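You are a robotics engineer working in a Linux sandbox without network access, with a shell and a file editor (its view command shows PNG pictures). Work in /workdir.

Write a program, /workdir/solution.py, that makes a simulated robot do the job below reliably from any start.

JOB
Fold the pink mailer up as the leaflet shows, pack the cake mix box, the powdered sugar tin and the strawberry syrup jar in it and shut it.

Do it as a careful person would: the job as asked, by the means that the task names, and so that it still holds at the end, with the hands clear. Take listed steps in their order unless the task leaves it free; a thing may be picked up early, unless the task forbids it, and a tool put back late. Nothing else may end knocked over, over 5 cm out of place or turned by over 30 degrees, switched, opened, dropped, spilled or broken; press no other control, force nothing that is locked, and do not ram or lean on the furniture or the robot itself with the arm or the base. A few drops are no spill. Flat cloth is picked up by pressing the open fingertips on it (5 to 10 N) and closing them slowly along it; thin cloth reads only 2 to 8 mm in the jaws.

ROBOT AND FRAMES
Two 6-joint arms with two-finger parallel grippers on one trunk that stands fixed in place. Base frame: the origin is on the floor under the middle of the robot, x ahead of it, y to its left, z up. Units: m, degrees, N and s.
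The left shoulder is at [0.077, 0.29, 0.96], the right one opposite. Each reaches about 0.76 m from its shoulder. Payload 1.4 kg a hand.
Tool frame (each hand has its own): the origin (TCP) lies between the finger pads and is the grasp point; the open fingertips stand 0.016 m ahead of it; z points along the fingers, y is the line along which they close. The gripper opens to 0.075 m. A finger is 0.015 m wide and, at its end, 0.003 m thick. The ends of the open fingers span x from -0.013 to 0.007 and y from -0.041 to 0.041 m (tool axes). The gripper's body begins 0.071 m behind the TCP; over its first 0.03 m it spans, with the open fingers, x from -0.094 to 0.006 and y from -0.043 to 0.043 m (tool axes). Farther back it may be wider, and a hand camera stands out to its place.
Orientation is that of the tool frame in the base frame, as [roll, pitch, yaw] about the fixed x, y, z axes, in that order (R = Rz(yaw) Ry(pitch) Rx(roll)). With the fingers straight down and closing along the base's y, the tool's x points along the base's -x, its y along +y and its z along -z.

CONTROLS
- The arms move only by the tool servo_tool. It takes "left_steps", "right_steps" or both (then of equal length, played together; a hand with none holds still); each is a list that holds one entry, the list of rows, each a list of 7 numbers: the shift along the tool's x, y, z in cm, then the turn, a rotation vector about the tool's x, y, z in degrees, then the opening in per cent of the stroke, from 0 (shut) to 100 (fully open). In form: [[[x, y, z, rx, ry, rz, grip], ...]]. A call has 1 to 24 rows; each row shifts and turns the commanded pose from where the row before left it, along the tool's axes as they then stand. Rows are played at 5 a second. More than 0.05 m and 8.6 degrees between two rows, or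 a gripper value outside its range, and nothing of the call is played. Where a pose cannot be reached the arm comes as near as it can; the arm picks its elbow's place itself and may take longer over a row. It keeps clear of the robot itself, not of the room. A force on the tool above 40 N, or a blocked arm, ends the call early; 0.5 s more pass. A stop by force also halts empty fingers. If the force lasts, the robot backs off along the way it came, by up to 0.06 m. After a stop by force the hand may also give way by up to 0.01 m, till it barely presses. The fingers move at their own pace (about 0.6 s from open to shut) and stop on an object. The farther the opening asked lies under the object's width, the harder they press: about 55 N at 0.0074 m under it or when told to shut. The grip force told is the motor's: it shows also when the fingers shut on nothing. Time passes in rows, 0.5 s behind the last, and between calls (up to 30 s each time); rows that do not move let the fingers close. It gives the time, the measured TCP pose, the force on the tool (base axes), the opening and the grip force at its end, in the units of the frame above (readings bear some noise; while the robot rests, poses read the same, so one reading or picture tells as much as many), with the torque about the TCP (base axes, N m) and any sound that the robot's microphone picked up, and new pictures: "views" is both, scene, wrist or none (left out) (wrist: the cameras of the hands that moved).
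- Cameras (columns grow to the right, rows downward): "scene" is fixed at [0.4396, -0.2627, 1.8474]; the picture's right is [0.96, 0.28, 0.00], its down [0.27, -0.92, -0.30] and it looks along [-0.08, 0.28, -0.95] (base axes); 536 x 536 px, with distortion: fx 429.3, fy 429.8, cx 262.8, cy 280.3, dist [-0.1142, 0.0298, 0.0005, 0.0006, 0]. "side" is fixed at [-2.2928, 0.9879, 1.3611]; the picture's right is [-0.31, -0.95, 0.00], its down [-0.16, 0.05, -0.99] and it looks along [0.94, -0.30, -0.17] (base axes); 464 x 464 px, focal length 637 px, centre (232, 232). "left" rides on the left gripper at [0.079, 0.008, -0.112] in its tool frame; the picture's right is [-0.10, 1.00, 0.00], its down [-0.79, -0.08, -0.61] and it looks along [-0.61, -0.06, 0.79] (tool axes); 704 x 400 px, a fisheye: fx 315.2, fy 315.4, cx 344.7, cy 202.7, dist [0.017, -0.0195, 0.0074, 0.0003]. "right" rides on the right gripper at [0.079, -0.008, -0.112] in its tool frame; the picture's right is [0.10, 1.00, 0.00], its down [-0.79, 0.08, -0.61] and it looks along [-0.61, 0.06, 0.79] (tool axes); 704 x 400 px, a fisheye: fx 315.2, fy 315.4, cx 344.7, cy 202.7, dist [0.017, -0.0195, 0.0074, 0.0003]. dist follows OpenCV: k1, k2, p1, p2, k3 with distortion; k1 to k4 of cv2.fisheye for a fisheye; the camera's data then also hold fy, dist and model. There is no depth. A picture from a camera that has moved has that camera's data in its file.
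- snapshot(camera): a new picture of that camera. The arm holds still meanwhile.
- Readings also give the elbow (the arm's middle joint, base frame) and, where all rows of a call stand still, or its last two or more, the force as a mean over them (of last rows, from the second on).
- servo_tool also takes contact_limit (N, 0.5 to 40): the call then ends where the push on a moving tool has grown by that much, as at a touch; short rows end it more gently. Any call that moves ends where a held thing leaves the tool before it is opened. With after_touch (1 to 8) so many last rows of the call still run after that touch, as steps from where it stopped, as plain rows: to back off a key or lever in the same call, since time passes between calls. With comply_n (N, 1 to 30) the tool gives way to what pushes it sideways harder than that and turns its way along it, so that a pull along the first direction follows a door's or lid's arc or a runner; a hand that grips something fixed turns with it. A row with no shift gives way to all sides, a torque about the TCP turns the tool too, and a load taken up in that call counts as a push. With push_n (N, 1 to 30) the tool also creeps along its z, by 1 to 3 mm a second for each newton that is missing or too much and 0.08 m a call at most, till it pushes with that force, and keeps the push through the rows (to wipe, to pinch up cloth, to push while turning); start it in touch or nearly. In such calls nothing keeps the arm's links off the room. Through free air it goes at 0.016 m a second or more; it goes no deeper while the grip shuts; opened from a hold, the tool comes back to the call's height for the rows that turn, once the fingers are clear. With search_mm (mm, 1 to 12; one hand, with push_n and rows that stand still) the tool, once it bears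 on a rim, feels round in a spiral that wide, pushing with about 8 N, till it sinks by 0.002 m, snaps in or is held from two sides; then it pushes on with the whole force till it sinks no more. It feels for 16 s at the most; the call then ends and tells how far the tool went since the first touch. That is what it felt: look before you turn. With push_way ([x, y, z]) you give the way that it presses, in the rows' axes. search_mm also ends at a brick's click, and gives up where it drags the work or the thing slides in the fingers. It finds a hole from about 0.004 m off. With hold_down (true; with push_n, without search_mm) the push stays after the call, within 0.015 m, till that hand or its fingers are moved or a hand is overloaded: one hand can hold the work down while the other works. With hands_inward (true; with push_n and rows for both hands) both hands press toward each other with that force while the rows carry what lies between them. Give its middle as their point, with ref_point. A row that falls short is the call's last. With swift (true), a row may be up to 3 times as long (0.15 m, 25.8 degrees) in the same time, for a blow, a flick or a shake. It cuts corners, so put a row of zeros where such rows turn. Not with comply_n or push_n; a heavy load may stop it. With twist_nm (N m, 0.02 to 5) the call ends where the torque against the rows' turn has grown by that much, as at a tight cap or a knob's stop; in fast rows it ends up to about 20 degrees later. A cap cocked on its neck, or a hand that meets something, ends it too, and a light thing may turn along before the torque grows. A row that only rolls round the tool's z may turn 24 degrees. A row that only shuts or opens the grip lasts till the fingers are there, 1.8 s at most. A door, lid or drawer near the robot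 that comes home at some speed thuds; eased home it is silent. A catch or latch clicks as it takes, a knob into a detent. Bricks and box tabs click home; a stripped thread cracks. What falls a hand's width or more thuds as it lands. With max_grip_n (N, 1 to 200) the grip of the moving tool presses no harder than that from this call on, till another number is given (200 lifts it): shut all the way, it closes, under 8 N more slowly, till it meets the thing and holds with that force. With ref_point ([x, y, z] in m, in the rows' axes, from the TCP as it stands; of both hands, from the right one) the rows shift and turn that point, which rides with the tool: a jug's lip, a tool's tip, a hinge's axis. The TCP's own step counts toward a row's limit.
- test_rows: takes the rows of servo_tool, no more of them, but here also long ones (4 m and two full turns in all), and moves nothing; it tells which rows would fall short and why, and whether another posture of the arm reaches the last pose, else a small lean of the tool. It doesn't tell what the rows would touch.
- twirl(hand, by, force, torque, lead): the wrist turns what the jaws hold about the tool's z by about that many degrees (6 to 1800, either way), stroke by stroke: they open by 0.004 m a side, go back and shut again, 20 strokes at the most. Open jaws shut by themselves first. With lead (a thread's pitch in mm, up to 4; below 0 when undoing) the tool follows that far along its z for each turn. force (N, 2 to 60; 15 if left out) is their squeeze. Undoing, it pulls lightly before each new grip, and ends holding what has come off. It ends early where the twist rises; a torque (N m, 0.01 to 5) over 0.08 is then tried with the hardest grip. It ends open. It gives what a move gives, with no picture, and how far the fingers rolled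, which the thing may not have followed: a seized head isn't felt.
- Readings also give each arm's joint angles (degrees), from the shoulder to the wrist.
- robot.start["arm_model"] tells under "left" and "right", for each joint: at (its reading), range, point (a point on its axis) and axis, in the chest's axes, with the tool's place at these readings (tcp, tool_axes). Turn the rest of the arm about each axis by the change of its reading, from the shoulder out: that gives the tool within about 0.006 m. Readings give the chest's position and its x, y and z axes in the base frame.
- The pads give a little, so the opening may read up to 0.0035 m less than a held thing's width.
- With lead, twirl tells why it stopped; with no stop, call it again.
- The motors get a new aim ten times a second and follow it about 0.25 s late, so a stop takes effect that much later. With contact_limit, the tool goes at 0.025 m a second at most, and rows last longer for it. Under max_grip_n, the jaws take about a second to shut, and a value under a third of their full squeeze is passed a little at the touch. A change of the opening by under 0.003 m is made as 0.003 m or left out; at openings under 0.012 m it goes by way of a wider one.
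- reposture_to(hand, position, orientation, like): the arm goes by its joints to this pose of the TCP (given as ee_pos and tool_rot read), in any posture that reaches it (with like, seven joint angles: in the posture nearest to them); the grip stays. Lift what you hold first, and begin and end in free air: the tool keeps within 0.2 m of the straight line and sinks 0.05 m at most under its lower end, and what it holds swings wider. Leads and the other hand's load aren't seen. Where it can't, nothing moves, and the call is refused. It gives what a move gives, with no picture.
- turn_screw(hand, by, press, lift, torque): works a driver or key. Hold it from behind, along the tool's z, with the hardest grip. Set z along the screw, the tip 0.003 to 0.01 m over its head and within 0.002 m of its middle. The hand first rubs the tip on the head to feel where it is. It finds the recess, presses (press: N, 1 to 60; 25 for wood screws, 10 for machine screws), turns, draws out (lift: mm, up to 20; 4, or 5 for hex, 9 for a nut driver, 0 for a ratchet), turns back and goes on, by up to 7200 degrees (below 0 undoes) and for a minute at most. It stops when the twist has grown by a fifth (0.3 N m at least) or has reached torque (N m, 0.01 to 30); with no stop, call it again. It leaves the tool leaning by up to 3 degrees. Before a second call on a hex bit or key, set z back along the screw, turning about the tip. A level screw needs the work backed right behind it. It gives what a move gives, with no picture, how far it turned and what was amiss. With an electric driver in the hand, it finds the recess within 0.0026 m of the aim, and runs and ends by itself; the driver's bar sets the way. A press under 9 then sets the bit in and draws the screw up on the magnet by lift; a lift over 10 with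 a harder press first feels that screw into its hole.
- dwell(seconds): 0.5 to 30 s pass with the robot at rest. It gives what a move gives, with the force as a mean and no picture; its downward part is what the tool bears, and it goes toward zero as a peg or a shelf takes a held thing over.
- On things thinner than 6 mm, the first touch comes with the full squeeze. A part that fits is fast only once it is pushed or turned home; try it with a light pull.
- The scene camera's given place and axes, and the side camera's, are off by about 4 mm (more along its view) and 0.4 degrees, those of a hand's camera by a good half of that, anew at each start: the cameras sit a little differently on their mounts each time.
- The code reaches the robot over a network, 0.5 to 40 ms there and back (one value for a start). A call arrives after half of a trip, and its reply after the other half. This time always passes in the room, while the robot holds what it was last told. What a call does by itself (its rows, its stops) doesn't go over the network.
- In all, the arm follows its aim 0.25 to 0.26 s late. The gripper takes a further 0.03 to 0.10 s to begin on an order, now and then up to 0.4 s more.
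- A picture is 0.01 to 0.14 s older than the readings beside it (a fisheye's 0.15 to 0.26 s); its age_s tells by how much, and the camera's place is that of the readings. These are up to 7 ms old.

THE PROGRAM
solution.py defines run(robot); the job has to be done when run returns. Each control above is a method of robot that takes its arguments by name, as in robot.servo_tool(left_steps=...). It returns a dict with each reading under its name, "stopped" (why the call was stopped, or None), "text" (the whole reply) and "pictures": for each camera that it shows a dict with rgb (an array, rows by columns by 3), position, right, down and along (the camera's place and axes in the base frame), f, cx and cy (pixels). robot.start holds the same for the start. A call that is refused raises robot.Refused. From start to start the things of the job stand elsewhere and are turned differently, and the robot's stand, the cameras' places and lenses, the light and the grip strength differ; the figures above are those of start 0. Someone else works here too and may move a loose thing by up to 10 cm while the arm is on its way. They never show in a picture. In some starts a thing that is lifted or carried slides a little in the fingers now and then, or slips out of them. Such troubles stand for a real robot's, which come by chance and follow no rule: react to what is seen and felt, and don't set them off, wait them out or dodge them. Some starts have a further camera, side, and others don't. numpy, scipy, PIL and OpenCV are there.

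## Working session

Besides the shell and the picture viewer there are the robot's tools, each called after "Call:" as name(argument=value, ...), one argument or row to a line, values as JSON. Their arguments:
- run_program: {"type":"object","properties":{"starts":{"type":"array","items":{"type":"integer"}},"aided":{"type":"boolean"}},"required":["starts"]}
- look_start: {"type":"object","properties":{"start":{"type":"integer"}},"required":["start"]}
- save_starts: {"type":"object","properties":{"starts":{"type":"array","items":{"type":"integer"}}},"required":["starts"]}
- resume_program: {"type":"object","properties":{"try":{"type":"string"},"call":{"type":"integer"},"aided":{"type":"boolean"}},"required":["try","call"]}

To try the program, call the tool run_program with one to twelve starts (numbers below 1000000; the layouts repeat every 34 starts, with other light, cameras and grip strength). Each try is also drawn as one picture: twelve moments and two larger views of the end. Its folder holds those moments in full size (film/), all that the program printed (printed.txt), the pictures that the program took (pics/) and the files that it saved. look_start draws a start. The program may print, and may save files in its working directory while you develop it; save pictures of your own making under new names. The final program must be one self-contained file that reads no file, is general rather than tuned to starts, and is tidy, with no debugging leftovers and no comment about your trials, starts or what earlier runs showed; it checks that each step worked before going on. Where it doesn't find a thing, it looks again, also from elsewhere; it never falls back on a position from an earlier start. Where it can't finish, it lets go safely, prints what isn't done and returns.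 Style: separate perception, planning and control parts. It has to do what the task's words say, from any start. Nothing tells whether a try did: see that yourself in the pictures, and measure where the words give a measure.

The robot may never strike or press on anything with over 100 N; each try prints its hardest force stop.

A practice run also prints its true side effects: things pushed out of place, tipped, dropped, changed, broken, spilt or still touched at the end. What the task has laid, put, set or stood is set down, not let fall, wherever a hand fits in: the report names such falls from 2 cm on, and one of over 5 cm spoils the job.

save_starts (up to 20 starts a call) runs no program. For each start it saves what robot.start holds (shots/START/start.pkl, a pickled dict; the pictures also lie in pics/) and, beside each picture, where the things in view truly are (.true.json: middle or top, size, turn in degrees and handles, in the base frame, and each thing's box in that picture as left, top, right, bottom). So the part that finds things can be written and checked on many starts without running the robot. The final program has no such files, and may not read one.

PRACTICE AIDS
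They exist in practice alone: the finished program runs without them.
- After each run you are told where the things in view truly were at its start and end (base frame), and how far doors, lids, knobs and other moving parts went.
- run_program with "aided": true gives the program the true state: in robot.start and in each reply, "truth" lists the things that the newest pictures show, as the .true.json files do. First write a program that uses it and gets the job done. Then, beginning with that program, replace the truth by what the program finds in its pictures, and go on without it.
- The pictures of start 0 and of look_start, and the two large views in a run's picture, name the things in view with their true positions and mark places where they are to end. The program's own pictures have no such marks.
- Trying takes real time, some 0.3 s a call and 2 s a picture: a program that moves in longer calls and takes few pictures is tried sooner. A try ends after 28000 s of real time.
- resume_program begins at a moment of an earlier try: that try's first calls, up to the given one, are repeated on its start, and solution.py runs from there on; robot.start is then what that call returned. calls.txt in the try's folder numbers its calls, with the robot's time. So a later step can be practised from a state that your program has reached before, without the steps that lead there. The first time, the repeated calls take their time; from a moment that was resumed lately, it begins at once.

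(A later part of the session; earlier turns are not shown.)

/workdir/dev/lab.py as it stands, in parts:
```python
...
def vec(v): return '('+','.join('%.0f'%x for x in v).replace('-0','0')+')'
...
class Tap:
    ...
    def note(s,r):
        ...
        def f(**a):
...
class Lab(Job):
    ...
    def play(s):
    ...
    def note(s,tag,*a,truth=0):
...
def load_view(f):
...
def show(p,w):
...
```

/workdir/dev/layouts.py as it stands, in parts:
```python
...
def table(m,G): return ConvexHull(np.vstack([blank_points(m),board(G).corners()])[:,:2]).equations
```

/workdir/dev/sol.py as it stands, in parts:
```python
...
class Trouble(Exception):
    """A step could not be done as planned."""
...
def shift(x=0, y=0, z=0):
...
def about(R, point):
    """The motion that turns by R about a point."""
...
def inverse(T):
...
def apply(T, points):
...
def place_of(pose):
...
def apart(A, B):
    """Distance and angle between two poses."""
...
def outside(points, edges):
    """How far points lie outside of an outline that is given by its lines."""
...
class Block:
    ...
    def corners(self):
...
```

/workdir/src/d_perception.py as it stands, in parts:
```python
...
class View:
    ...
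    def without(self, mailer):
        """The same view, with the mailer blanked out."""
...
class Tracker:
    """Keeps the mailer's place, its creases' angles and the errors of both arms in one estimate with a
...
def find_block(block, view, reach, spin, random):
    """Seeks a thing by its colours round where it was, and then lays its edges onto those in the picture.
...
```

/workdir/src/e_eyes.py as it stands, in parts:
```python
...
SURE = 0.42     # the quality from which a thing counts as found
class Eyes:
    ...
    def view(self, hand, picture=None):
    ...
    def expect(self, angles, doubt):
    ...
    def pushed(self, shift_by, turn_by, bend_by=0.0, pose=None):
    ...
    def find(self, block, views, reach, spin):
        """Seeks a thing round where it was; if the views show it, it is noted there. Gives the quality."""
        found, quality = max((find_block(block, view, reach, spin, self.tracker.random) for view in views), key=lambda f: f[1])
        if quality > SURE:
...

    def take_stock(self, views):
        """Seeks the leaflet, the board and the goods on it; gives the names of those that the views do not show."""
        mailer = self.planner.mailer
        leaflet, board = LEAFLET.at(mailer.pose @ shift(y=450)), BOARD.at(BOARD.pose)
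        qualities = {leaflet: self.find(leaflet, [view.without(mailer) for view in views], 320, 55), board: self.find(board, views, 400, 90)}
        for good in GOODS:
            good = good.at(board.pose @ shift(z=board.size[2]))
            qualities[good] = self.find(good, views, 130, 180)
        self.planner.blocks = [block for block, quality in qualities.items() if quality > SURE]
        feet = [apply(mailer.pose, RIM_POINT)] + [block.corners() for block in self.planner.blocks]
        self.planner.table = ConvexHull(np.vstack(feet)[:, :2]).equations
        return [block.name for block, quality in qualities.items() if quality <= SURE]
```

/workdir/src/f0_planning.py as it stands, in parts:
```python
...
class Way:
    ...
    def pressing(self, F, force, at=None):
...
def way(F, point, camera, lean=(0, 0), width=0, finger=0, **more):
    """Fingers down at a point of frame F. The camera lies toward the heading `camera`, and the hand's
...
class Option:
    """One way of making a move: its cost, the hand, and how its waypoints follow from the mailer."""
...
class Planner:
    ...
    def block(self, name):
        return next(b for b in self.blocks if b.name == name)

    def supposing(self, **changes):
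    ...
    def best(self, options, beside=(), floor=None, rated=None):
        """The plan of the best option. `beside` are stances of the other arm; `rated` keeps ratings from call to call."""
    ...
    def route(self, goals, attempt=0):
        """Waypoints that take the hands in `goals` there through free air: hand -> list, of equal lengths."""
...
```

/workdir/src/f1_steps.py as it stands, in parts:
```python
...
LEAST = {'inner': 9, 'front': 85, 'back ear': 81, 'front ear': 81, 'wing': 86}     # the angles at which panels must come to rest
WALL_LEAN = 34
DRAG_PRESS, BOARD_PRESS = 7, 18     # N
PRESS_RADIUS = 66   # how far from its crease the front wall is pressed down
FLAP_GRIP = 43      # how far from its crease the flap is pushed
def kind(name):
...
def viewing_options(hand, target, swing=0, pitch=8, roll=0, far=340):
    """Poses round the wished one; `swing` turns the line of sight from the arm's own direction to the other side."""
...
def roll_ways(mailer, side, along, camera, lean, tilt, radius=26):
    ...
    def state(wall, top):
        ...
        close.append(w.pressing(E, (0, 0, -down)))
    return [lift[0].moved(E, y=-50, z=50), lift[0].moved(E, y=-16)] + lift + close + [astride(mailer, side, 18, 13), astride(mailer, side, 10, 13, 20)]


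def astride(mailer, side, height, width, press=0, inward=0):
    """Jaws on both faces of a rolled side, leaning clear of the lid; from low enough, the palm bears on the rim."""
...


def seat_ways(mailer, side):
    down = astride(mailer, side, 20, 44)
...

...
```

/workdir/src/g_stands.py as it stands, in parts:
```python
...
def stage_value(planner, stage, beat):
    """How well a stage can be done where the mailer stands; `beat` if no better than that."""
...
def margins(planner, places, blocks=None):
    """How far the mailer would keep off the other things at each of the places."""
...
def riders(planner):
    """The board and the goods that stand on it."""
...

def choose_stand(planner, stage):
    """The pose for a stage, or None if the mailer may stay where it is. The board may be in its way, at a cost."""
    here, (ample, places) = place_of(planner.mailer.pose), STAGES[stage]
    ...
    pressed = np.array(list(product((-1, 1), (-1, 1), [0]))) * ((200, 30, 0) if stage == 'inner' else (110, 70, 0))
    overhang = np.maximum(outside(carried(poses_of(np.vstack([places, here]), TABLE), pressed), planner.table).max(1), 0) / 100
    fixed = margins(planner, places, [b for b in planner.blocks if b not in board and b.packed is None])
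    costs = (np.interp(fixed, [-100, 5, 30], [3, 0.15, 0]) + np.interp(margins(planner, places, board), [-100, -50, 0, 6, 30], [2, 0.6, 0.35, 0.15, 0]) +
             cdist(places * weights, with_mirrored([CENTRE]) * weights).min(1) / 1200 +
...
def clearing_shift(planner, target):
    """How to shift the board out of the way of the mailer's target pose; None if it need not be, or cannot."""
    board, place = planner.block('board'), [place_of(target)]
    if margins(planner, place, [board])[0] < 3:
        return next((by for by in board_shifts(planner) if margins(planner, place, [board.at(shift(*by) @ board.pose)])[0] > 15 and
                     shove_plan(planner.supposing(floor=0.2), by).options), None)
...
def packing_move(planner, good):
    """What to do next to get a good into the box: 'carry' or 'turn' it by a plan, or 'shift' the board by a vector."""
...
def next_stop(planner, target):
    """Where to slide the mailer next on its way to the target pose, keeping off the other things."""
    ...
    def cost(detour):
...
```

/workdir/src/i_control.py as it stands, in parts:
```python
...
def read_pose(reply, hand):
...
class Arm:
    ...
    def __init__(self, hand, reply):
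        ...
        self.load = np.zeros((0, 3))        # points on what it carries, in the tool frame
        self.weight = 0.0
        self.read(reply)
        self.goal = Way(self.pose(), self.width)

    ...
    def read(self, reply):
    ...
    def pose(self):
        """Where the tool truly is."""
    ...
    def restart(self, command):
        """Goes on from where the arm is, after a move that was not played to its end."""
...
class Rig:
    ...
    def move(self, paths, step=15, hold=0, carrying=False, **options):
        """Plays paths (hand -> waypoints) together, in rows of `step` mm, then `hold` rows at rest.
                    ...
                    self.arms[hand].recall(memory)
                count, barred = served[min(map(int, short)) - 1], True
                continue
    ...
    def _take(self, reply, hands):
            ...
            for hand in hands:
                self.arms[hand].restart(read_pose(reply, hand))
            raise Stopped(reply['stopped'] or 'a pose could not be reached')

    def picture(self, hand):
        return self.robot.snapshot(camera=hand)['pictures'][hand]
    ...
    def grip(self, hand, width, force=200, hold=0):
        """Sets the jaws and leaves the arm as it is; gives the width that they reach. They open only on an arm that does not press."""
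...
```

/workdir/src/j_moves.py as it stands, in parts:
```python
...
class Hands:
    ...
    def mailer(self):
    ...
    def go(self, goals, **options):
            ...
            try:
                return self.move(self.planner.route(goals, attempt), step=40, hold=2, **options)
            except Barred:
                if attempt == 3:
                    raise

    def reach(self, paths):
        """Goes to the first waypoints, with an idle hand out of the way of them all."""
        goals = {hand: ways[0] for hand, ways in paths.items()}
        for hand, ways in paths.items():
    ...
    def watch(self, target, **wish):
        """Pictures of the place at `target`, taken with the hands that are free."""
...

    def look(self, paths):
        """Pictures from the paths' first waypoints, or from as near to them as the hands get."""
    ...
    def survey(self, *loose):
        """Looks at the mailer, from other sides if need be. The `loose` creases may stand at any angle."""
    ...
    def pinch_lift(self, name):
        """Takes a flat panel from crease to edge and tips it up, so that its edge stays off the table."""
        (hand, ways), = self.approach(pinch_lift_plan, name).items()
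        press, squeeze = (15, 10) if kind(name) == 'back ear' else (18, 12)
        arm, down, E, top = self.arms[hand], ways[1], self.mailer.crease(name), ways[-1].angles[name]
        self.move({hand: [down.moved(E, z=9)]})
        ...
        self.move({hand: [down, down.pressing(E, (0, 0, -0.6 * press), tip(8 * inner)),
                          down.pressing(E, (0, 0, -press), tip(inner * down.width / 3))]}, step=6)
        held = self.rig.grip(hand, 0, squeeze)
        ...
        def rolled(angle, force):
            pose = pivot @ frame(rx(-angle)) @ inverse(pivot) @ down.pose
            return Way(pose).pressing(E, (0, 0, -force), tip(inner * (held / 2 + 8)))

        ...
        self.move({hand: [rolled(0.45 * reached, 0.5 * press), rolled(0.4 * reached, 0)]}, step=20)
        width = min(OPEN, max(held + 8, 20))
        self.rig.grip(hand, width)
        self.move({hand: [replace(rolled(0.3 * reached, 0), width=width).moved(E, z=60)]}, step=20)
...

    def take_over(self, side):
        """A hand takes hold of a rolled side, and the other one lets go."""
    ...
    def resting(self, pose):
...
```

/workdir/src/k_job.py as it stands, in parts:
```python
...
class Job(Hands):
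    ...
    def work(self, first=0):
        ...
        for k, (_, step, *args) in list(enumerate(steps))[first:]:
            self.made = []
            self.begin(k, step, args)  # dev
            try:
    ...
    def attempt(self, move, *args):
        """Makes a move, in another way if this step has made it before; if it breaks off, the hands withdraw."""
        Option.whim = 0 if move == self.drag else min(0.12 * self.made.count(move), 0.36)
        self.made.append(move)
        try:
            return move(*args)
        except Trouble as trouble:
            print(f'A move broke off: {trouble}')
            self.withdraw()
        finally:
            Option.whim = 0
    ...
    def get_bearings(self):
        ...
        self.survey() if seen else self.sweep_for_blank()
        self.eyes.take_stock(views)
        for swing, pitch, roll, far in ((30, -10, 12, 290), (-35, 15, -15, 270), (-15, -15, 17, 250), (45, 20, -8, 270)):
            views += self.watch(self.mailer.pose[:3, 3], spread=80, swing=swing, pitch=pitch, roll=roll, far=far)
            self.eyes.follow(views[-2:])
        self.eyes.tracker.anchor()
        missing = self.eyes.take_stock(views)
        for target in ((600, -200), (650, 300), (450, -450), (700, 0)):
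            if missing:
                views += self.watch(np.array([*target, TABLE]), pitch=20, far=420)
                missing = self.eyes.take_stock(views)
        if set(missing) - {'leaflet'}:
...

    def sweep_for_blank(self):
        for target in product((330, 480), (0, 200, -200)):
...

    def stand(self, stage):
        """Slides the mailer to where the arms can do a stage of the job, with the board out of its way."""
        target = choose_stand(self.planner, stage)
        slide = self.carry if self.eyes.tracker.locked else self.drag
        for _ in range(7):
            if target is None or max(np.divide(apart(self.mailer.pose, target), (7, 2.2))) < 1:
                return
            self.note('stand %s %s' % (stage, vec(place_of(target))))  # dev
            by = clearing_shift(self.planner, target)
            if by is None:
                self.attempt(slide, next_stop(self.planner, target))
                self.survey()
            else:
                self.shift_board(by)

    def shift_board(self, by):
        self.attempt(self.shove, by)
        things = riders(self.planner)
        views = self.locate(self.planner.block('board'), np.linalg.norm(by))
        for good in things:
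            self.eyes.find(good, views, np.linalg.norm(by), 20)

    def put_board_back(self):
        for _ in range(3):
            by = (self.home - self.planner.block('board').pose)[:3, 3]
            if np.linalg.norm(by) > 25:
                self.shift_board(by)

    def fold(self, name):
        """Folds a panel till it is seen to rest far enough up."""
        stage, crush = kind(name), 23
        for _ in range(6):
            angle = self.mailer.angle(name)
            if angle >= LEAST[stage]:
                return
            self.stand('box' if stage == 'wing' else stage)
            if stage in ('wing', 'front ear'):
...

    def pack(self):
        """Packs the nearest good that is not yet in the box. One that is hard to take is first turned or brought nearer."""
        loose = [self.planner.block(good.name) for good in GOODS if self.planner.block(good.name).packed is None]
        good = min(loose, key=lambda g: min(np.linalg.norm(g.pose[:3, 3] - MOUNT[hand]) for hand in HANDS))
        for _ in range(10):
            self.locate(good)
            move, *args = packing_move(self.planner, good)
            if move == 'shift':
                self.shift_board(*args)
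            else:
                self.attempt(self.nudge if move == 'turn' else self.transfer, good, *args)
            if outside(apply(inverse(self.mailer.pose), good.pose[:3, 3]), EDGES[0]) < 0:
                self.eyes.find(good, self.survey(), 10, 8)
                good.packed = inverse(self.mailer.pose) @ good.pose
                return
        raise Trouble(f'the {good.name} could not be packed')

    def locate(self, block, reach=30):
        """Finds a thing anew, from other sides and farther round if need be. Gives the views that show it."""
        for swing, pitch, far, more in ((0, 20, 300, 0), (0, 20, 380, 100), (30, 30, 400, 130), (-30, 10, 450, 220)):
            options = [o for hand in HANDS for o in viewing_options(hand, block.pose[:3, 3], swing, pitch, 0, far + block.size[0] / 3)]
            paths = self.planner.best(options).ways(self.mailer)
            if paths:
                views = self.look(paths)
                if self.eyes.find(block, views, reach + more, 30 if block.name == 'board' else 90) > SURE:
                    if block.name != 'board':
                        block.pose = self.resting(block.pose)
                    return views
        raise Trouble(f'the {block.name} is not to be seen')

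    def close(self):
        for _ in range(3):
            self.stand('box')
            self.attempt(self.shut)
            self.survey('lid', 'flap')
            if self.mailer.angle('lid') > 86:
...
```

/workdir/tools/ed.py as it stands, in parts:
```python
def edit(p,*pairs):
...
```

```bash
cd /workdir
cat > /tmp/e3.py <<'E'
from ed import *
edit('src/j_moves.py',
("""        \"\"\"Takes a flat panel from crease to edge and tips it up, so that its edge stays off the table.\"\"\"""",
"""        \"\"\"Takes a flat panel from crease to edge and tips it up, so that its edge stays off the table.
        The hand bears toward the crease, so that the outer tip slides and the inner one does not.\"\"\""""),
("""        press, squeeze = (15, 10) if kind(name) == 'back ear' else (18, 12)
""","""        press, bias, squeeze = {'back ear': (16, 4, 10), 'inner': (20, 5, 12), 'front': (24, 6, 13)}[kind(name)]
"""),
("down.pressing(E, (0, 0, -press), tip(inner * down.width / 3))","down.pressing(E, (0, bias, -press), tip(inner * down.width / 3))"),
("return Way(pose).pressing(E, (0, 0, -force), tip(inner * (held / 2 + 8)))","return Way(pose).pressing(E, (0, bias * (force / press) ** 3, -force), tip(inner * (held / 2 + 8)))"),
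("""        width = min(OPEN, max(held + 8, 20))
""","""        width = min(OPEN, max(held + 8, 20))
"""))
E
PYTHONPATH=tools python3 /tmp/e3.py
cat > dev/x2.py <<'E'
from lab import *
class X(Lab):
    def seat(self, hand, side):
        arm, clicks = self.arms[hand], self.rig.clicks
        self.rig.grip(hand, 0, 35)
        off = apply(inverse(self.mailer.pose) @ arm.pose(), tip())[0] - side * 104.5
        self.eyes.pushed(5, 2, 1, self.mailer.pose @ shift(off))
        self.eyes.expect({('outer', side): 90, ('rim', side): 70, ('inner', side): 108}, 4)
        def tell(tag): self.note(tag+' g%.1f w%.1f'%(self.rig.reply[hand+'_grip_force'],arm.width), self.mailer.pose, hand, truth=2)
        def press(force, width, inward=0):
            ways = [astride(self.mailer, side, height, width, n, inward) for height, n in ((17, 0), (15, 4), (13, force))]
            self.move({hand: ways}, step=5, hold=1); tell('pressed'); self.move({hand: ways[:1]})
        for force in (25,28,28):
            self.rig.grip(hand, 14); press(force, 30, 8)
            self.move({hand: [astride(self.mailer, side, 17, 14)]}, step=5); tell('14')
            for sq in (3,5,7,9,12):
                w=self.rig.grip(hand, 0, sq,hold=3); tell('sq%d'%sq)
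                if w<10: break
            press(force,w)
            if self.rig.clicks - clicks >= 2: break
        raise SystemExit
E
cat > solution.py <<'E'
import os; os.environ['OMP_NUM_THREADS']=os.environ['OPENBLAS_NUM_THREADS']='1'
import sys; sys.path.insert(0,'/workdir/dev')
from x2 import *
def run(robot): X(robot,'079_start24',705).play()
E
```

```text
(no output)
```

Call:
resume_program(
  try="079_start24",
  call=705,
  aided=true,
)

```text
start 24: the program ran to its end; ended at 709 s after 97 calls; force stops 0; side effects: kit box left back ear is still touched; kit box right side is still touched; kit box right inner is still touched; picture: runs/081_start24/film.png
truly, at the start (base frame, m): pink mailer middle [0.32, 0.041, 0.741], turned -39.0 degrees; cake mix box middle [0.758, -0.232, 0.766], turned -103.0 degrees; pink mailer inside top [0.322, 0.044, 0.743], turned -39.0 degrees; powdered sugar tin middle [0.676, -0.193, 0.766], turned -118.0 degrees; strawberry syrup jar middle [0.588, -0.2, 0.773], turned -106.0 degrees; pink mailer front wall middle [0.255, -0.039, 0.741], turned to 0.0 degrees (shut 90.0, open 0.0); pink mailer left outer wall middle [0.207, 0.132, 0.741], turned to 0.0 degrees (shut 90.0, open 0.0); pink mailer left front ear middle [0.151, 0.047, 0.741], turned to -0.0 degrees (shut 90.0, open 0.0); pink mailer right front ear middle [0.361, -0.123, 0.741], turned to -0.0 degrees (shut 90.0, open 0.0); pink mailer back wall middle [0.385, 0.121, 0.741], turned to -0.0 degrees (shut 90.0, open 0.0); pink mailer left wall top middle [0.176, 0.157, 0.741], turned to 0.0 degrees (shut 90.0, open 0.0); pink mailer left back ear middle [0.279, 0.205, 0.741], turned to 0.0 degrees (shut 90.0, open 0.0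); pink mailer left inner wall middle [0.146, 0.182, 0.741], turned to 0.0 degrees (shut 90.0, open 0.0); pink mailer right outer wall middle [0.432, -0.05, 0.741], turned to 0.0 degrees (shut 90.0, open 0.0); pink mailer right inner wall middle [0.494, -0.1, 0.741], turned to 0.0 degrees (shut 90.0, open 0.0); pink mailer right wall top middle [0.463, -0.075, 0.741], turned to 0.0 degrees (shut 90.0, open 0.0)
truly, at the end (base frame, m): pink mailer middle [0.402, 0.074, 0.742], turned -82.0 degrees; cake mix box middle [0.758, -0.232, 0.766], turned -103.0 degrees; pink mailer inside top [0.406, 0.074, 0.744], turned -82.0 degrees; powdered sugar tin middle [0.676, -0.193, 0.766], turned -118.0 degrees; strawberry syrup jar middle [0.588, -0.2, 0.773], turned -106.0 degrees; pink mailer right outer wall middle [0.418, -0.033, 0.78], turned to 89.7 degrees (shut 90.0, open 0.0); pink mailer right inner wall middle [0.417, -0.027, 0.781], turned to 100.1 degrees (shut 90.0, open 0.0); pink mailer right front ear middle [0.382, -0.035, 0.779], turned to 89.6 degrees (shut 90.0, open 0.0); pink mailer left back ear middle [0.425, 0.194, 0.778], turned to 69.5 degrees (shut 90.0, open 0.0); pink mailer right back ear middle [0.455, -0.025, 0.779], turned to 89.6 degrees (shut 90.0, open 0.0); pink mailer right wall top middle [0.418, -0.03, 0.817], turned to 80.1 degrees (shut 90.0, open 0.0); pink mailer left outer wall middle [0.381, 0.217, 0.742], turned to 0.3 degrees (shut 90.0, open 0.0); pink mailer left front ear middle [0.351, 0.172, 0.777], turned to 90.7 degrees (shut 90.0, open 0.0); pink mailer left wall top middle [0.375, 0.256, 0.742], turned to 0.1 degrees (shut 90.0, open 0.0); pink mailer left inner wall middle [0.37, 0.294, 0.753], turned to 17.7 degrees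 (shut 90.0, open 0.0); pink mailer left lid wing middle [0.456, 0.208, 0.88], turned to 0.0 degrees (shut 90.0, open 0.0)
truly, parts that move: pink mailer front wall turns from 90 (shut) to 0 (open) degrees: 0 at the start, 0 to 155 on the way, 89.7 at the end; pink mailer left outer wall turns from 90 (shut) to 0 (open) degrees: 0 at the start, 0 to 4.8 on the way, 0.3 at the end; pink mailer left front ear turns from 90 (shut) to 0 (open) degrees: -0 at the start, -43.6 to 172 on the way, 90.7 at the end; pink mailer right front ear turns from 90 (shut) to 0 (open) degrees: -0 at the start, -43.6 to 172 on the way, 89.6 at the end; pink mailer back wall turns from 90 (shut) to 0 (open) degrees: -0 at the start, -0 to 92.1 on the way, 87.1 at the end; pink mailer left wall top turns from 90 (shut) to 0 (open) degrees: 0 at the start, -0.5 to 2.7 on the way, 0.1 at the end; pink mailer left back ear turns from 90 (shut) to 0 (open) degrees: 0 at the start, 0 to 163.8 on the way, 69.5 at the end; pink mailer left inner wall turns from 90 (shut) to 0 (open) degrees: 0 at the start, 0 to 46.3 on the way, 17.7 at the end
```

```bash
cd /workdir; tools/log | grep -v " x(" | cut -c1-130
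```

```text
resume 637.3 /st_637.3.pkl step 9
== 9 lock_side[] t=637 call 705 cpu 0
 -705  rollR 0.73 (263,0,5) cam-98 lean(35,-25)
   124  d(-5,-3,1) l.baea-3 | M(403,72,-81) fr=85 ba=87 r.frea=94 r.baea=84 r.in=18 l.frea=91 l.baea=70 l.in=18
!! 662.8 row 8 (right hand): the held thing left the tool
     closed  R e(-6,7,8) F(-2,1,3) w13 L e(-2,1,0) F(0,2,11) w2 | r.ri=50 r.in=124
     pressed g0.1 w30.3  R e(0,-2,-4) F(-2,0,23) w30 | r.ri=58 r.in=104 89.0/58.2/251.2
!! 672.3 row 2 (right hand): the held thing left the tool
     14 g2.2 w12.6  R e(-2,-1,-1) F(-2,1,-1) w13 | r.ri=53 r.in=123 90.4/53.0/266.1
     sq3 g2.3 w12.6  R e(-1,-1,-1) F(0,1,-1) w13 |  90.4/53.4/266.2
     sq5 g5.5 w9.9  R e(0,-1,-1) F(-1,0,0) w10 | r.ri=57 90.4/57.0/268.8
     pressed g34.7 w8.5  R e(1,-4,-5) F(0,0,23) w8 | r.ri=61 r.in=119 90.3/60.9/270.0
     pressed g0.1 w29.6  R e(0,-5,-7) F(-3,-2,24) w30 | r.ri=75 r.in=89 88.9/74.9/252.7
     14 g0.9 w12.8  R e(-1,-1,-2) F(-2,2,-2) w13 | r.ri=60 r.in=117 90.1/59.5/266.4
     sq3 g39.7 w8.3  R e(0,-1,-2) F(-1,1,1) w8 | r.in=119 90.3/60.5/270.0
     pressed g39.9 w8.3  R e(2,-6,-6) F(0,-4,26) w8 |  90.3/60.7/270.0
     pressed g0.1 w29.9  R e(-1,-6,-9) F(-2,0,24) w30 | fr=90 r.ri=92 r.in=71 89.2/92.3/252.9
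     14 g0.9 w13.8  R e(-2,-1,-1) F(-1,1,0) w14 | r.ri=68 r.in=107 89.8/68.4/265.6
     sq3 g4.5 w9.4  R e(0,-1,-1) F(-1,1,-1) w9 | M(405,76,-81) r.ri=71 90.0/71.2/270.1
     pressed g4.0 w9.4  R e(1,-5,-7) F(-2,-2,24) w9 | r.ri=79 r.in=101 89.7/79.3/269.9
    708.9 heard: click, click
END t=709 M(402,74,-81.5) fr=90 l.frea=91 r.frea=90 ba=87 l.baea=70 l.in=18 r.ou=90 r.in=100 r.ri=80 r.baea=90
```

```bash
cd /workdir; cat > dev/x2.py <<'E'
from lab import *
PALM=np.array([6.,0,-71])
def wedged(mailer, side, height, press, part, cant=5, L=4):
    w = astride(mailer, side, height, 15)
    sign = np.sign(w.pose[:3,1] @ mailer.pose[:3,0]) * side
    w = replace(w, pose=w.pose @ about(rx(-sign*cant*part), PALM))
    return w.pressing(mailer.pose, (side*L*part, 0, -press), PALM)
class X(Lab):
    def seat(self, hand, side):
        arm, clicks = self.arms[hand], self.rig.clicks
        self.rig.grip(hand, 0, 35)
        off = apply(inverse(self.mailer.pose) @ arm.pose(), tip())[0] - side * 104.5
        self.eyes.pushed(5, 2, 1, self.mailer.pose @ shift(off))
        self.eyes.expect({('outer', side): 90, ('rim', side): 70, ('inner', side): 108}, 4)
        def tell(tag): self.note(tag+' g%.1f w%.1f tip%s'%(self.rig.reply[hand+'_grip_force'],arm.width,vec(apply(inverse(self.mailer.pose)@arm.pose(),tip()))), self.mailer.pose, hand, truth=2)
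        self.rig.grip(hand, 15)
        for cant,L in ((5,4),(7,5),(9,6)):
            self.move({hand: [astride(self.mailer, side, 17, 15)]}, step=5); tell('15')
            for h,n,p in ((15,5,.5),(14,10,1),(13,20,1),(13,27,1),(12,31,1)):
                self.move({hand: [wedged(self.mailer, side, h, n, p,cant,L)]}, step=5,hold=1); tell('n%d'%n)
                if self.rig.clicks - clicks >= 2: break
            if self.rig.clicks - clicks >= 2: break
        self.move({hand: [astride(self.mailer, side, 17, 15)]}, step=5); tell('15')
        raise SystemExit
E
```

```text
(no output)
```

Call:
resume_program(
  try="079_start24",
  call=705,
  aided=true,
)

```text
start 24: the program ran to its end; ended at 683 s after 75 calls; force stops 0; side effects: kit box left back ear is still touched; picture: runs/082_start24/film.png
truly, at the start (base frame, m): pink mailer middle [0.32, 0.041, 0.741], turned -39.0 degrees; cake mix box middle [0.758, -0.232, 0.766], turned -103.0 degrees; pink mailer inside top [0.322, 0.044, 0.743], turned -39.0 degrees; powdered sugar tin middle [0.676, -0.193, 0.766], turned -118.0 degrees; strawberry syrup jar middle [0.588, -0.2, 0.773], turned -106.0 degrees; pink mailer front wall middle [0.255, -0.039, 0.741], turned to 0.0 degrees (shut 90.0, open 0.0); pink mailer left outer wall middle [0.207, 0.132, 0.741], turned to 0.0 degrees (shut 90.0, open 0.0); pink mailer left front ear middle [0.151, 0.047, 0.741], turned to -0.0 degrees (shut 90.0, open 0.0); pink mailer right front ear middle [0.361, -0.123, 0.741], turned to -0.0 degrees (shut 90.0, open 0.0); pink mailer back wall middle [0.385, 0.121, 0.741], turned to -0.0 degrees (shut 90.0, open 0.0); pink mailer left wall top middle [0.176, 0.157, 0.741], turned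 to 0.0 degrees (shut 90.0, open 0.0); pink mailer left back ear middle [0.279, 0.205, 0.741], turned to 0.0 degrees (shut 90.0, open 0.0); pink mailer left inner wall middle [0.146, 0.182, 0.741], turned to 0.0 degrees (shut 90.0, open 0.0); pink mailer right outer wall middle [0.432, -0.05, 0.741], turned to 0.0 degrees (shut 90.0, open 0.0); pink mailer right inner wall middle [0.494, -0.1, 0.741], turned to 0.0 degrees (shut 90.0, open 0.0); pink mailer right wall top middle [0.463, -0.075, 0.741], turned to 0.0 degrees (shut 90.0, open 0.0)
truly, at the end (base frame, m): pink mailer middle [0.402, 0.073, 0.742], turned -82.0 degrees; cake mix box middle [0.758, -0.232, 0.766], turned -103.0 degrees; pink mailer inside top [0.406, 0.073, 0.743], turned -82.0 degrees; powdered sugar tin middle [0.676, -0.193, 0.766], turned -118.0 degrees; strawberry syrup jar middle [0.588, -0.2, 0.773], turned -106.0 degrees; pink mailer right outer wall middle [0.417, -0.035, 0.778], turned to 89.7 degrees (shut 90.0, open 0.0); pink mailer right inner wall middle [0.416, -0.028, 0.78], turned to 99.3 degrees (shut 90.0, open 0.0); pink mailer left back ear middle [0.425, 0.193, 0.778], turned to 69.6 degrees (shut 90.0, open 0.0); pink mailer right front ear middle [0.379, -0.036, 0.778], turned to 89.6 degrees (shut 90.0, open 0.0); pink mailer right back ear middle [0.454, -0.026, 0.778], turned to 89.6 degrees (shut 90.0, open 0.0); pink mailer right wall top middle [0.416, -0.031, 0.815], turned to 80.1 degrees (shut 90.0, open 0.0); pink mailer left outer wall middle [0.382, 0.216, 0.742], turned to 0.1 degrees (shut 90.0, open 0.0); pink mailer left front ear middle [0.35, 0.171, 0.778], turned to 90.9 degrees (shut 90.0, open 0.0); pink mailer left wall top middle [0.376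, 0.256, 0.742], turned to 0.1 degrees (shut 90.0, open 0.0); pink mailer left inner wall middle [0.371, 0.293, 0.753], turned to 17.7 degrees (shut 90.0, open 0.0); pink mailer left lid wing middle [0.456, 0.206, 0.88], turned to 0.0 degrees (shut 90.0, open 0.0)
truly, parts that move: pink mailer front wall turns from 90 (shut) to 0 (open) degrees: 0 at the start, 0 to 85 on the way, 85 at the end; pink mailer left outer wall turns from 90 (shut) to 0 (open) degrees: 0 at the start, 0 to 0.2 on the way, 0.1 at the end; pink mailer left front ear turns from 90 (shut) to 0 (open) degrees: -0 at the start, -0 to 90.9 on the way, 90.9 at the end; pink mailer right front ear turns from 90 (shut) to 0 (open) degrees: -0 at the start, -0 to 101 on the way, 89.6 at the end; pink mailer back wall turns from 90 (shut) to 0 (open) degrees: -0 at the start, -0 to 87.2 on the way, 87.1 at the end; pink mailer left wall top turns from 90 (shut) to 0 (open) degrees: 0 at the start, 0 to 0.1 on the way, 0.1 at the end; pink mailer left back ear turns from 90 (shut) to 0 (open) degrees: 0 at the start, 0 to 70.8 on the way, 69.6 at the end; pink mailer left inner wall turns from 90 (shut) to 0 (open) degrees: 0 at the start, 0 to 17.7 on the way, 17.7 at the end
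```

```bash
cd /workdir; tools/log | grep -v " x(" | cut -c1-130
```

```text
resume 637.3 /st_637.3.pkl step 9
== 9 lock_side[] t=637 call 705 cpu 0
 -705  rollR 0.73 (263,0,5) cam-98 lean(35,-25)
   124  d(-5,-3,1) l.baea-3 | M(403,72,-81) fr=85 ba=87 r.frea=94 r.baea=84 r.in=18 l.frea=91 l.baea=70 l.in=18
!! 658.4 row 2 (right hand): the held thing left the tool
!! 663.8 row 8 (right hand): the held thing left the tool
     closed  R e(-6,8,8) F(0,0,2) w13 L e(-2,0,0) F(-2,-3,10) w2 | r.ri=51 r.in=123
     15 g0.9 w15.5 tip(101,14,21)  R e(-3,4,4) F(1,-2,1) w16 | r.ri=49 90.3/49.3/262.8
     n5 g0.3 w15.5 tip(103,9,13)  R e(-3,-1,-3) F(-1,0,3) w16 | r.ri=53 90.3/52.8/265.4
     n10 g1.8 w15.6 tip(106,8,11)  R e(-4,-1,-2) F(-1,1,8) w16 | r.ri=55 90.4/54.8/267.6
     n20 g0.0 w15.1 tip(107,7,9)  R e(-4,-2,-4) F(-4,1,16) w15 | r.ri=63 r.in=116 90.1/62.9/268.7
     n27 g0.2 w15.5 tip(108,5,6)  R e(-3,-4,-6) F(-2,-1,24) w16 | r.ri=69 r.in=110 89.9/69.2/268.8
     n31 g0.5 w15.5 tip(110,3,1)  R e(-2,-6,-10) F(-2,-1,26) w16 |  89.9/69.3/268.8
     15 g0.0 w15.5 tip(102,8,14)  R e(-2,-2,-3) F(-2,2,0) w16 | r.ri=59 r.in=115 90.0/58.8/264.1
     n5 g2.8 w15.8 tip(108,6,11)  R e(-1,-3,-3) F(1,-1,4) w16 | r.in=120 90.4/59.8/270.0
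     n10 g3.5 w16.0 tip(109,4,10)  R e(-4,-4,-3) F(-2,-1,8) w16 | r.ri=63 r.in=117 90.3/62.7/270.0
    681.2 heard: click, click
     n20 g2.5 w15.8 tip(109,3,7)  R e(-4,-5,-5) F(-3,1,17) w16 | r.ri=80 r.in=100 89.8/80.3/270.1
     15 g0.1 w15.5 tip(105,9,15)  R e(1,-1,-2) F(-2,1,0) w16 |  89.7/80.1/269.1
END t=683 M(402,73,-82.0) fr=85 l.frea=91 r.frea=90 ba=87 l.baea=70 l.in=18 r.ou=90 r.in=99 r.ri=80 r.baea=90
```

```bash
cd /workdir
cat > /tmp/e4.py <<'E'
from ed import *
sub('src/f1_steps.py','def astride(','def seat_ways','''def astride(mailer, side, height, width, press=0, cant=0):
    """Jaws on both faces of a rolled side, leaning clear of the lid. From low enough the palm bears on the rim;
    a hand that is canted about it pushes the inner wall's foot outward."""
    angles = {('outer', side): 90, ('rim', side): 90, ('inner', side): 90}
    w = way(mailer.pose, (side * 104.5, 10, height), -90, (0, -WALL_LEAN), width, angles=angles,
            touch=(*angles, ('front ear', side), ('back ear', side), 'palm'))
    w.pose = w.pose @ about(rx(-cant * side * np.sign(w.pose[:3, 1] @ mailer.pose[:3, 0])), PALM)
    return w.pressing(mailer.pose, (0.65 * side * cant, 0, -press), PALM) if press else w


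''')
edit('src/f1_steps.py',("WALL_LEAN = 34\n","WALL_LEAN = 34\nPALM = np.array([6., 0, -71])      # where the gripper's body meets a rim, in the tool frame\n"),
("astride(mailer, side, 10, 13, 20)]","astride(mailer, side, 13, 15, 22, 6)]"))
sub('src/j_moves.py','    def seat(self','    def take_over','''    def seat(self, hand, side):
        """Feels where a rolled side stands, pushes its tabs out over their slots, and presses on its rim till both click."""
        arm, clicks = self.arms[hand], self.rig.clicks
        if abs(arm.miss()[2]) > 12 or not 6 < self.rig.grip(hand, 0, 35) < 12:
            raise Trouble('the side is not between the jaws')
        off = apply(inverse(self.mailer.pose) @ arm.pose(), tip())[0] - side * 104.5
        self.eyes.pushed(5, 2, 1, self.mailer.pose @ shift(off))
        self.eyes.expect({('outer', side): 90, ('rim', side): 70, ('inner', side): 108}, 4)
        self.rig.grip(hand, 15)
        for cant, force in ((8, 27), (10, 29), (6.5, 30), (12, 31), (9, 33)):
            rest, *ways = [astride(self.mailer, side, height, 15, n, part * cant)
                           for height, n, part in ((17, 0, 0), (15, 5, 0.7), (14, 10, 1), (14, 20, 1), (15, force, 0.8))]
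            self.move({hand: [rest]}, step=5)
            try:
                self.move({hand: ways}, step=5, hold=1)
            except Barred:
                pass
            self.note('pressed', self.mailer.pose, hand, truth=2)  # dev
            self.move({hand: [ways[0], rest]})
            if self.rig.clicks - clicks >= 2:
                break
        self.move({hand: [astride(self.mailer, side, 25, 30)]})

''')
edit('src/j_moves.py',
("""                return self.move(self.planner.route(goals, attempt), step=40, hold=2, **options)
            except Barred:
                if attempt == 3:
                    raise
""","""                self.move(self.planner.route(goals, attempt), step=40, hold=2, **options)
                break
            except Barred:
                if attempt == 3:
                    raise
        for hand in goals:
            self.rig.realign(hand)
"""))
edit('src/i_control.py',
("""        self.weight = 0.0
        self.read(reply)""","""        self.weight = 0.0
        self.astray = False                 # whether the robot's command may differ from `command`
        self.read(reply)"""),
("""                count, barred = served[min(map(int, short)) - 1], True""","""                count, barred = served[min(map(int, short)) - 1] - 1, True"""),
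("""                self.arms[hand].restart(read_pose(reply, hand))
""","""                self.arms[hand].restart(read_pose(reply, hand))
                self.arms[hand].astray |= 'short' in reply['text']
"""),
("""    def picture(self, hand):""","""    def realign(self, hand):
        \"\"\"In free air, tells an arm its command outright, if a row that fell short has left it in doubt.\"\"\"
        arm = self.arms[hand]
        if arm.astray:
            try:
                turned = Rotation.from_matrix(arm.command[:3, :3]).as_euler('xyz', degrees=True)
                reply = self.robot.reposture_to(hand=hand, position=(arm.command[:3, 3] / 1000).tolist(), orientation=turned.tolist())
            except self.robot.Refused:
                return
            arm.astray = False
            self._take(reply, [hand])

    def picture(self, hand):"""))
edit('src/g_stands.py',
('''def choose_stand(planner, stage):
    """The pose for a stage, or None if the mailer may stay where it is. The board may be in its way, at a cost."""''',
'''def choose_stand(planner, stage, shunned=()):
    """The pose for a stage, or None if the mailer may stay where it is. The board may be in its way, at a cost.
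    At the `shunned` places the arms have met their limits."""'''),
("""    fixed = margins(planner, places,""","""    for place in shunned:
        overhang += 0.3 * np.exp(-(((np.vstack([places, here]) - place) * weights / 35) ** 2).sum(1))
    fixed = margins(planner, places,"""),
("[-100, -50, 0, 6, 30], [2, 0.6, 0.35, 0.15, 0]","[-100, -50, 4, 10, 35], [2, 0.6, 0.35, 0.15, 0]"),
("[board])[0] < 3:","[board])[0] < 7:"),("[0] > 15 and","[0] > 20 and"))
s=open('/workdir/src/g_stands.py').read().replace('overhang','drawback'); open('/workdir/src/g_stands.py','w').write(s)
sub('src/k_job.py','    def stand(self','    def put_board_back','''    def stand(self, stage):
        """Slides the mailer to where the arms can do a stage of the job, with the board out of its way."""
        target = choose_stand(self.planner, stage, self.shunned)
        if target is None:
            return
        enough = stage_value(self.planner.supposing(mailer=replace(self.mailer, pose=target)), stage, self.planner.floor) - 0.1
        slide, misses = self.carry if self.eyes.tracker.locked else self.drag, [np.inf] * 2
        for _ in range(8):
            miss = max(np.divide(apart(self.mailer.pose, target), (7, 2.2)))
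            if miss < 1 or miss > 0.8 * misses[-2] or (miss < 3.5 and stage_value(self.planner, stage, enough) > enough):
                return
            self.note('stand %s %s %.2f' % (stage, vec(place_of(target)), enough))  # dev
            by = clearing_shift(self.planner, target)
            if by is None:
                misses.append(miss)
                self.attempt(slide, next_stop(self.planner, target))
                self.survey()
            else:
                self.shift_board(by)

    def shift_board(self, by):
        self.attempt(self.shove, by)
        self.view_board(np.linalg.norm(by))

    def view_board(self, reach):
        """Finds the board and the goods on it anew; gives the names of the goods that are not known."""
        board = self.planner.block('board')
        elsewhere = [b.name for b in self.planner.blocks if b not in riders(self.planner)]
        views, sought = self.locate(board, reach), [good for good in GOODS if good.name not in elsewhere]
        for swing, pitch in ((30, 10), (-30, 25), (None, None)):
            sought = self.eyes.find_goods(sought, views)
            if not sought or swing is None:
                return [good.name for good in sought]
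            views = self.glance(board.pose[:3, 3], swing, pitch, 380)

''')
sub('src/k_job.py','        missing = self.eyes.take_stock(views)\n        for target','    def sweep_for_blank','''        self.eyes.take_stock(views)
        for target in ((600, -200), (650, 300), (450, -450), (700, 0)):
            if 'board' not in [block.name for block in self.planner.blocks]:
                views += self.watch(np.array([*target, TABLE]), pitch=20, far=420)
                self.eyes.take_stock(views)
        self.view_board(40)
        self.eyes.mark_table()
        self.home = self.planner.block('board').pose

''')
sub('src/k_job.py','    def pack(self','    def close(self','''    def pack(self):
        """Packs the nearest good that is not yet in the box. One that is hard to take is first turned or brought nearer."""
        if not any(block.packed is not None for block in self.planner.blocks):
            self.view_board(30)
        loose = [self.planner.block(good.name) for good in GOODS if self.planner.block(good.name).packed is None]
        good = min(loose, key=lambda g: min(np.linalg.norm(g.pose[:3, 3] - MOUNT[hand]) for hand in HANDS))
        self.locate(good)
        for _ in range(10):
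            move, *args = packing_move(self.planner, good)
            if move == 'shift':
                self.shift_board(*args)
            else:
                self.attempt(self.nudge if move == 'turn' else self.transfer, good, *args)
            if not self.inside(good) or self.eyes.find(good, self.survey(), 15, 15) <= SURE:
                self.locate(good)
            if self.inside(good):
                good.packed = inverse(self.mailer.pose) @ good.pose
                return
        raise Trouble(f'the {good.name} could not be packed')

    def inside(self, good):
        return outside(apply(inverse(self.mailer.pose), good.corners()), EDGES[0]).max() < 4

    def locate(self, block, reach=30):
        """Finds a thing anew, from other sides and farther round if need be. Gives the views that show it."""
        for swing, pitch, far, more in ((0, 20, 300, 0), (0, 15, 380, 100), (30, 25, 400, 130), (-30, 5, 450, 220)):
            views = self.glance(block.pose[:3, 3], swing, pitch, far + block.size[0] / 3)
            if views and self.eyes.find(block, views, reach + more, 30 if block.name == 'board' else 90) > SURE:
                if block.name != 'board' and abs((rest := self.resting(block.pose))[2, 3] - block.pose[2, 3]) > 1:
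                    block.pose = rest
                    self.eyes.find(block, views, 25, 10)
                return views
        raise Trouble(f'the {block.name} is not to be seen')

''')
edit('src/k_job.py',
("            self.made = []\n","            self.made, self.shunned = [], []\n"),
("""            print(f'A move broke off: {trouble}')
""","""            print(f'A move broke off: {trouble}')
            self.shunned += [place_of(self.mailer.pose)] * isinstance(trouble, Barred)
"""),
("""        Option.whim = 0 if move == self.drag else min(0.12 * self.made.count(move), 0.36)
        self.made.append(move)
        try:""","""        Option.whim = 0 if move == self.drag else min(0.12 * self.made.count(move), 0.36)
        self.made.append(move)
        try:"""))
edit('src/j_moves.py',
("""    def look(self, paths):""","""    def glance(self, target, swing, pitch, far):
        \"\"\"A picture of the place at `target`, taken with the hand that is best placed.\"\"\"
        paths = self.planner.best([o for hand in HANDS for o in viewing_options(hand, target, swing, pitch, 0, far)]).ways(self.mailer)
        return self.look(paths) if paths else []

    def look(self, paths):"""))
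edit('src/f0_planning.py',
("""        return next(b for b in self.blocks if b.name == name)
""","""        for block in self.blocks:
            if block.name == name:
                return block
        raise Trouble(f'the {name} was not found')
"""))
s=open('/workdir/src/e_eyes.py').read(); i=s.index('    def take_stock')
s=s[:i].replace("max((find_block(block, view, reach, spin, self.tracker.random) for view in views), key=lambda f: f[1])","max((find_block(block, view, reach, spin, self.tracker.random) for view in views), key=lambda f: f[1], default=(block, 0))")+'''    def take_stock(self, views):
        """Seeks the leaflet and the board, and the goods on that."""
        mailer = self.planner.mailer
        leaflet, board = LEAFLET.at(mailer.pose @ shift(y=450)), BOARD.at(BOARD.pose)
        qualities = {leaflet: self.find(leaflet, [view.without(mailer) for view in views], 320, 55), board: self.find(board, views, 400, 90)}
        self.planner.blocks = [block for block, quality in qualities.items() if quality > SURE]
        if qualities[board] > SURE:
            self.find_goods(GOODS, views)

    def find_goods(self, goods, views):
        """Seeks goods on the board; gives those that the views do not show."""
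        board, missing = self.planner.block('board'), []
        for good in goods:
            good = good.at(board.pose @ shift(z=board.size[2]))
            if self.find(good, views, 135, 180) > SURE:
                self.planner.blocks = [b for b in self.planner.blocks if b.name != good.name] + [good]
            else:
                missing.append(good)
        return missing

    def mark_table(self):
        """Notes the part of the table that things are seen to stand on."""
        feet = [apply(self.planner.mailer.pose, RIM_POINT)] + [block.corners() for block in self.planner.blocks]
        self.planner.table = ConvexHull(np.vstack(feet)[:, :2]).equations
'''
open('/workdir/src/e_eyes.py','w').write(s)
E
PYTHONPATH=tools python3 /tmp/e4.py; grep -n "class Trouble" src/*
cat > /tmp/ts.py <<'E'
import sys; sys.path[:0]=['/workdir/dev','/workdir/tools']
from blk import *
for d in sorted(glob.glob('/workdir/runs/079*'))+glob.glob('/workdir/runs/070*'):
    fs=sorted(glob.glob(d+'/v_*.pkl'))[:18]; L=[load_view(f) for f in fs]; tr,m=L[-1][1:]; things=L[-1][0].things
    for n in (8,18):
        vs=[l[0] for l in L[:n]]; tr=L[min(n,17)][1]
        for v in vs: v.arm.errors=tr.state[Tracker.ERRORS[v.arm.hand]]
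        M=tr.mailer(); t0=time.time(); o=[]
        for b,vv,reach,spin in ((LEAFLET.at(M.pose@shift(y=450)),[v.without(M) for v in vs],320,55),(BOARD.at(BOARD.pose),vs,400,90)):
            r=sorted([find_block(b,v,reach,spin,tr.random) for v in vv],key=lambda f:-f[1]); t=[t for k,t in things.items() if b.name in k and 'centre' in t]
            o.append(b.name[:3]+' '+' '.join('%.2f%s'%(q,vec(place_of(m.pose@inverse(M.pose)@x.pose))) for x,q in r[:3])+(' T'+vec([*np.array(t[0]['centre'][:2])*1000,t[0]['yaw']]) if t else ''))
        print(d[-7:],n,*o,'%.0fs'%(time.time()-t0))
E
python3 /tmp/ts.py
```

```text
src/a_geometry.py:20:class Trouble(Exception):Traceback (most recent call last):
  File "/tmp/ts.py", line 4, in <module>
    fs=sorted(glob.glob(d+'/v_*.pkl'))[:18]; L=[load_view(f) for f in fs]; tr,m=L[-1][1:]; things=L[-1][0].things
                                                ~~~~~~~~~^^^
  File "/workdir/dev/lab.py", line 100, in load_view
    v=View(pic,arms[hand],arms[OTHER[hand]],np.median(greys,axis=0) if len(greys)>4 else None); v.pic=pic; v.things=things; v.blocks=blocks; return v,tr,m
  File "/workdir/src/d_perception.py", line 47, in __init__
    self.free = self._unhidden(rgb.shape[:2], other)
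                ~~~~~~~~~~~~~~^^^^^^^^^^^^^^^^^^^^^^
  File "/workdir/src/d_perception.py", line 63, in _unhidden
    for part in np.split(hand_points(arm.width), [len(FINGER), 2 * len(FINGER)]) + [arm.load]:
                         ~~~~~~~~~~~^^^^^^^^^^^
  File "/workdir/src/b_robot.py", line 126, in hand_points
    palm[::2, 1] *= max(1, (width / 2 + 33) / 55)
    ~~~~^^^^^^^^
IndexError: too many indices for array: array is 1-dimensional, but 2 were indexed
```

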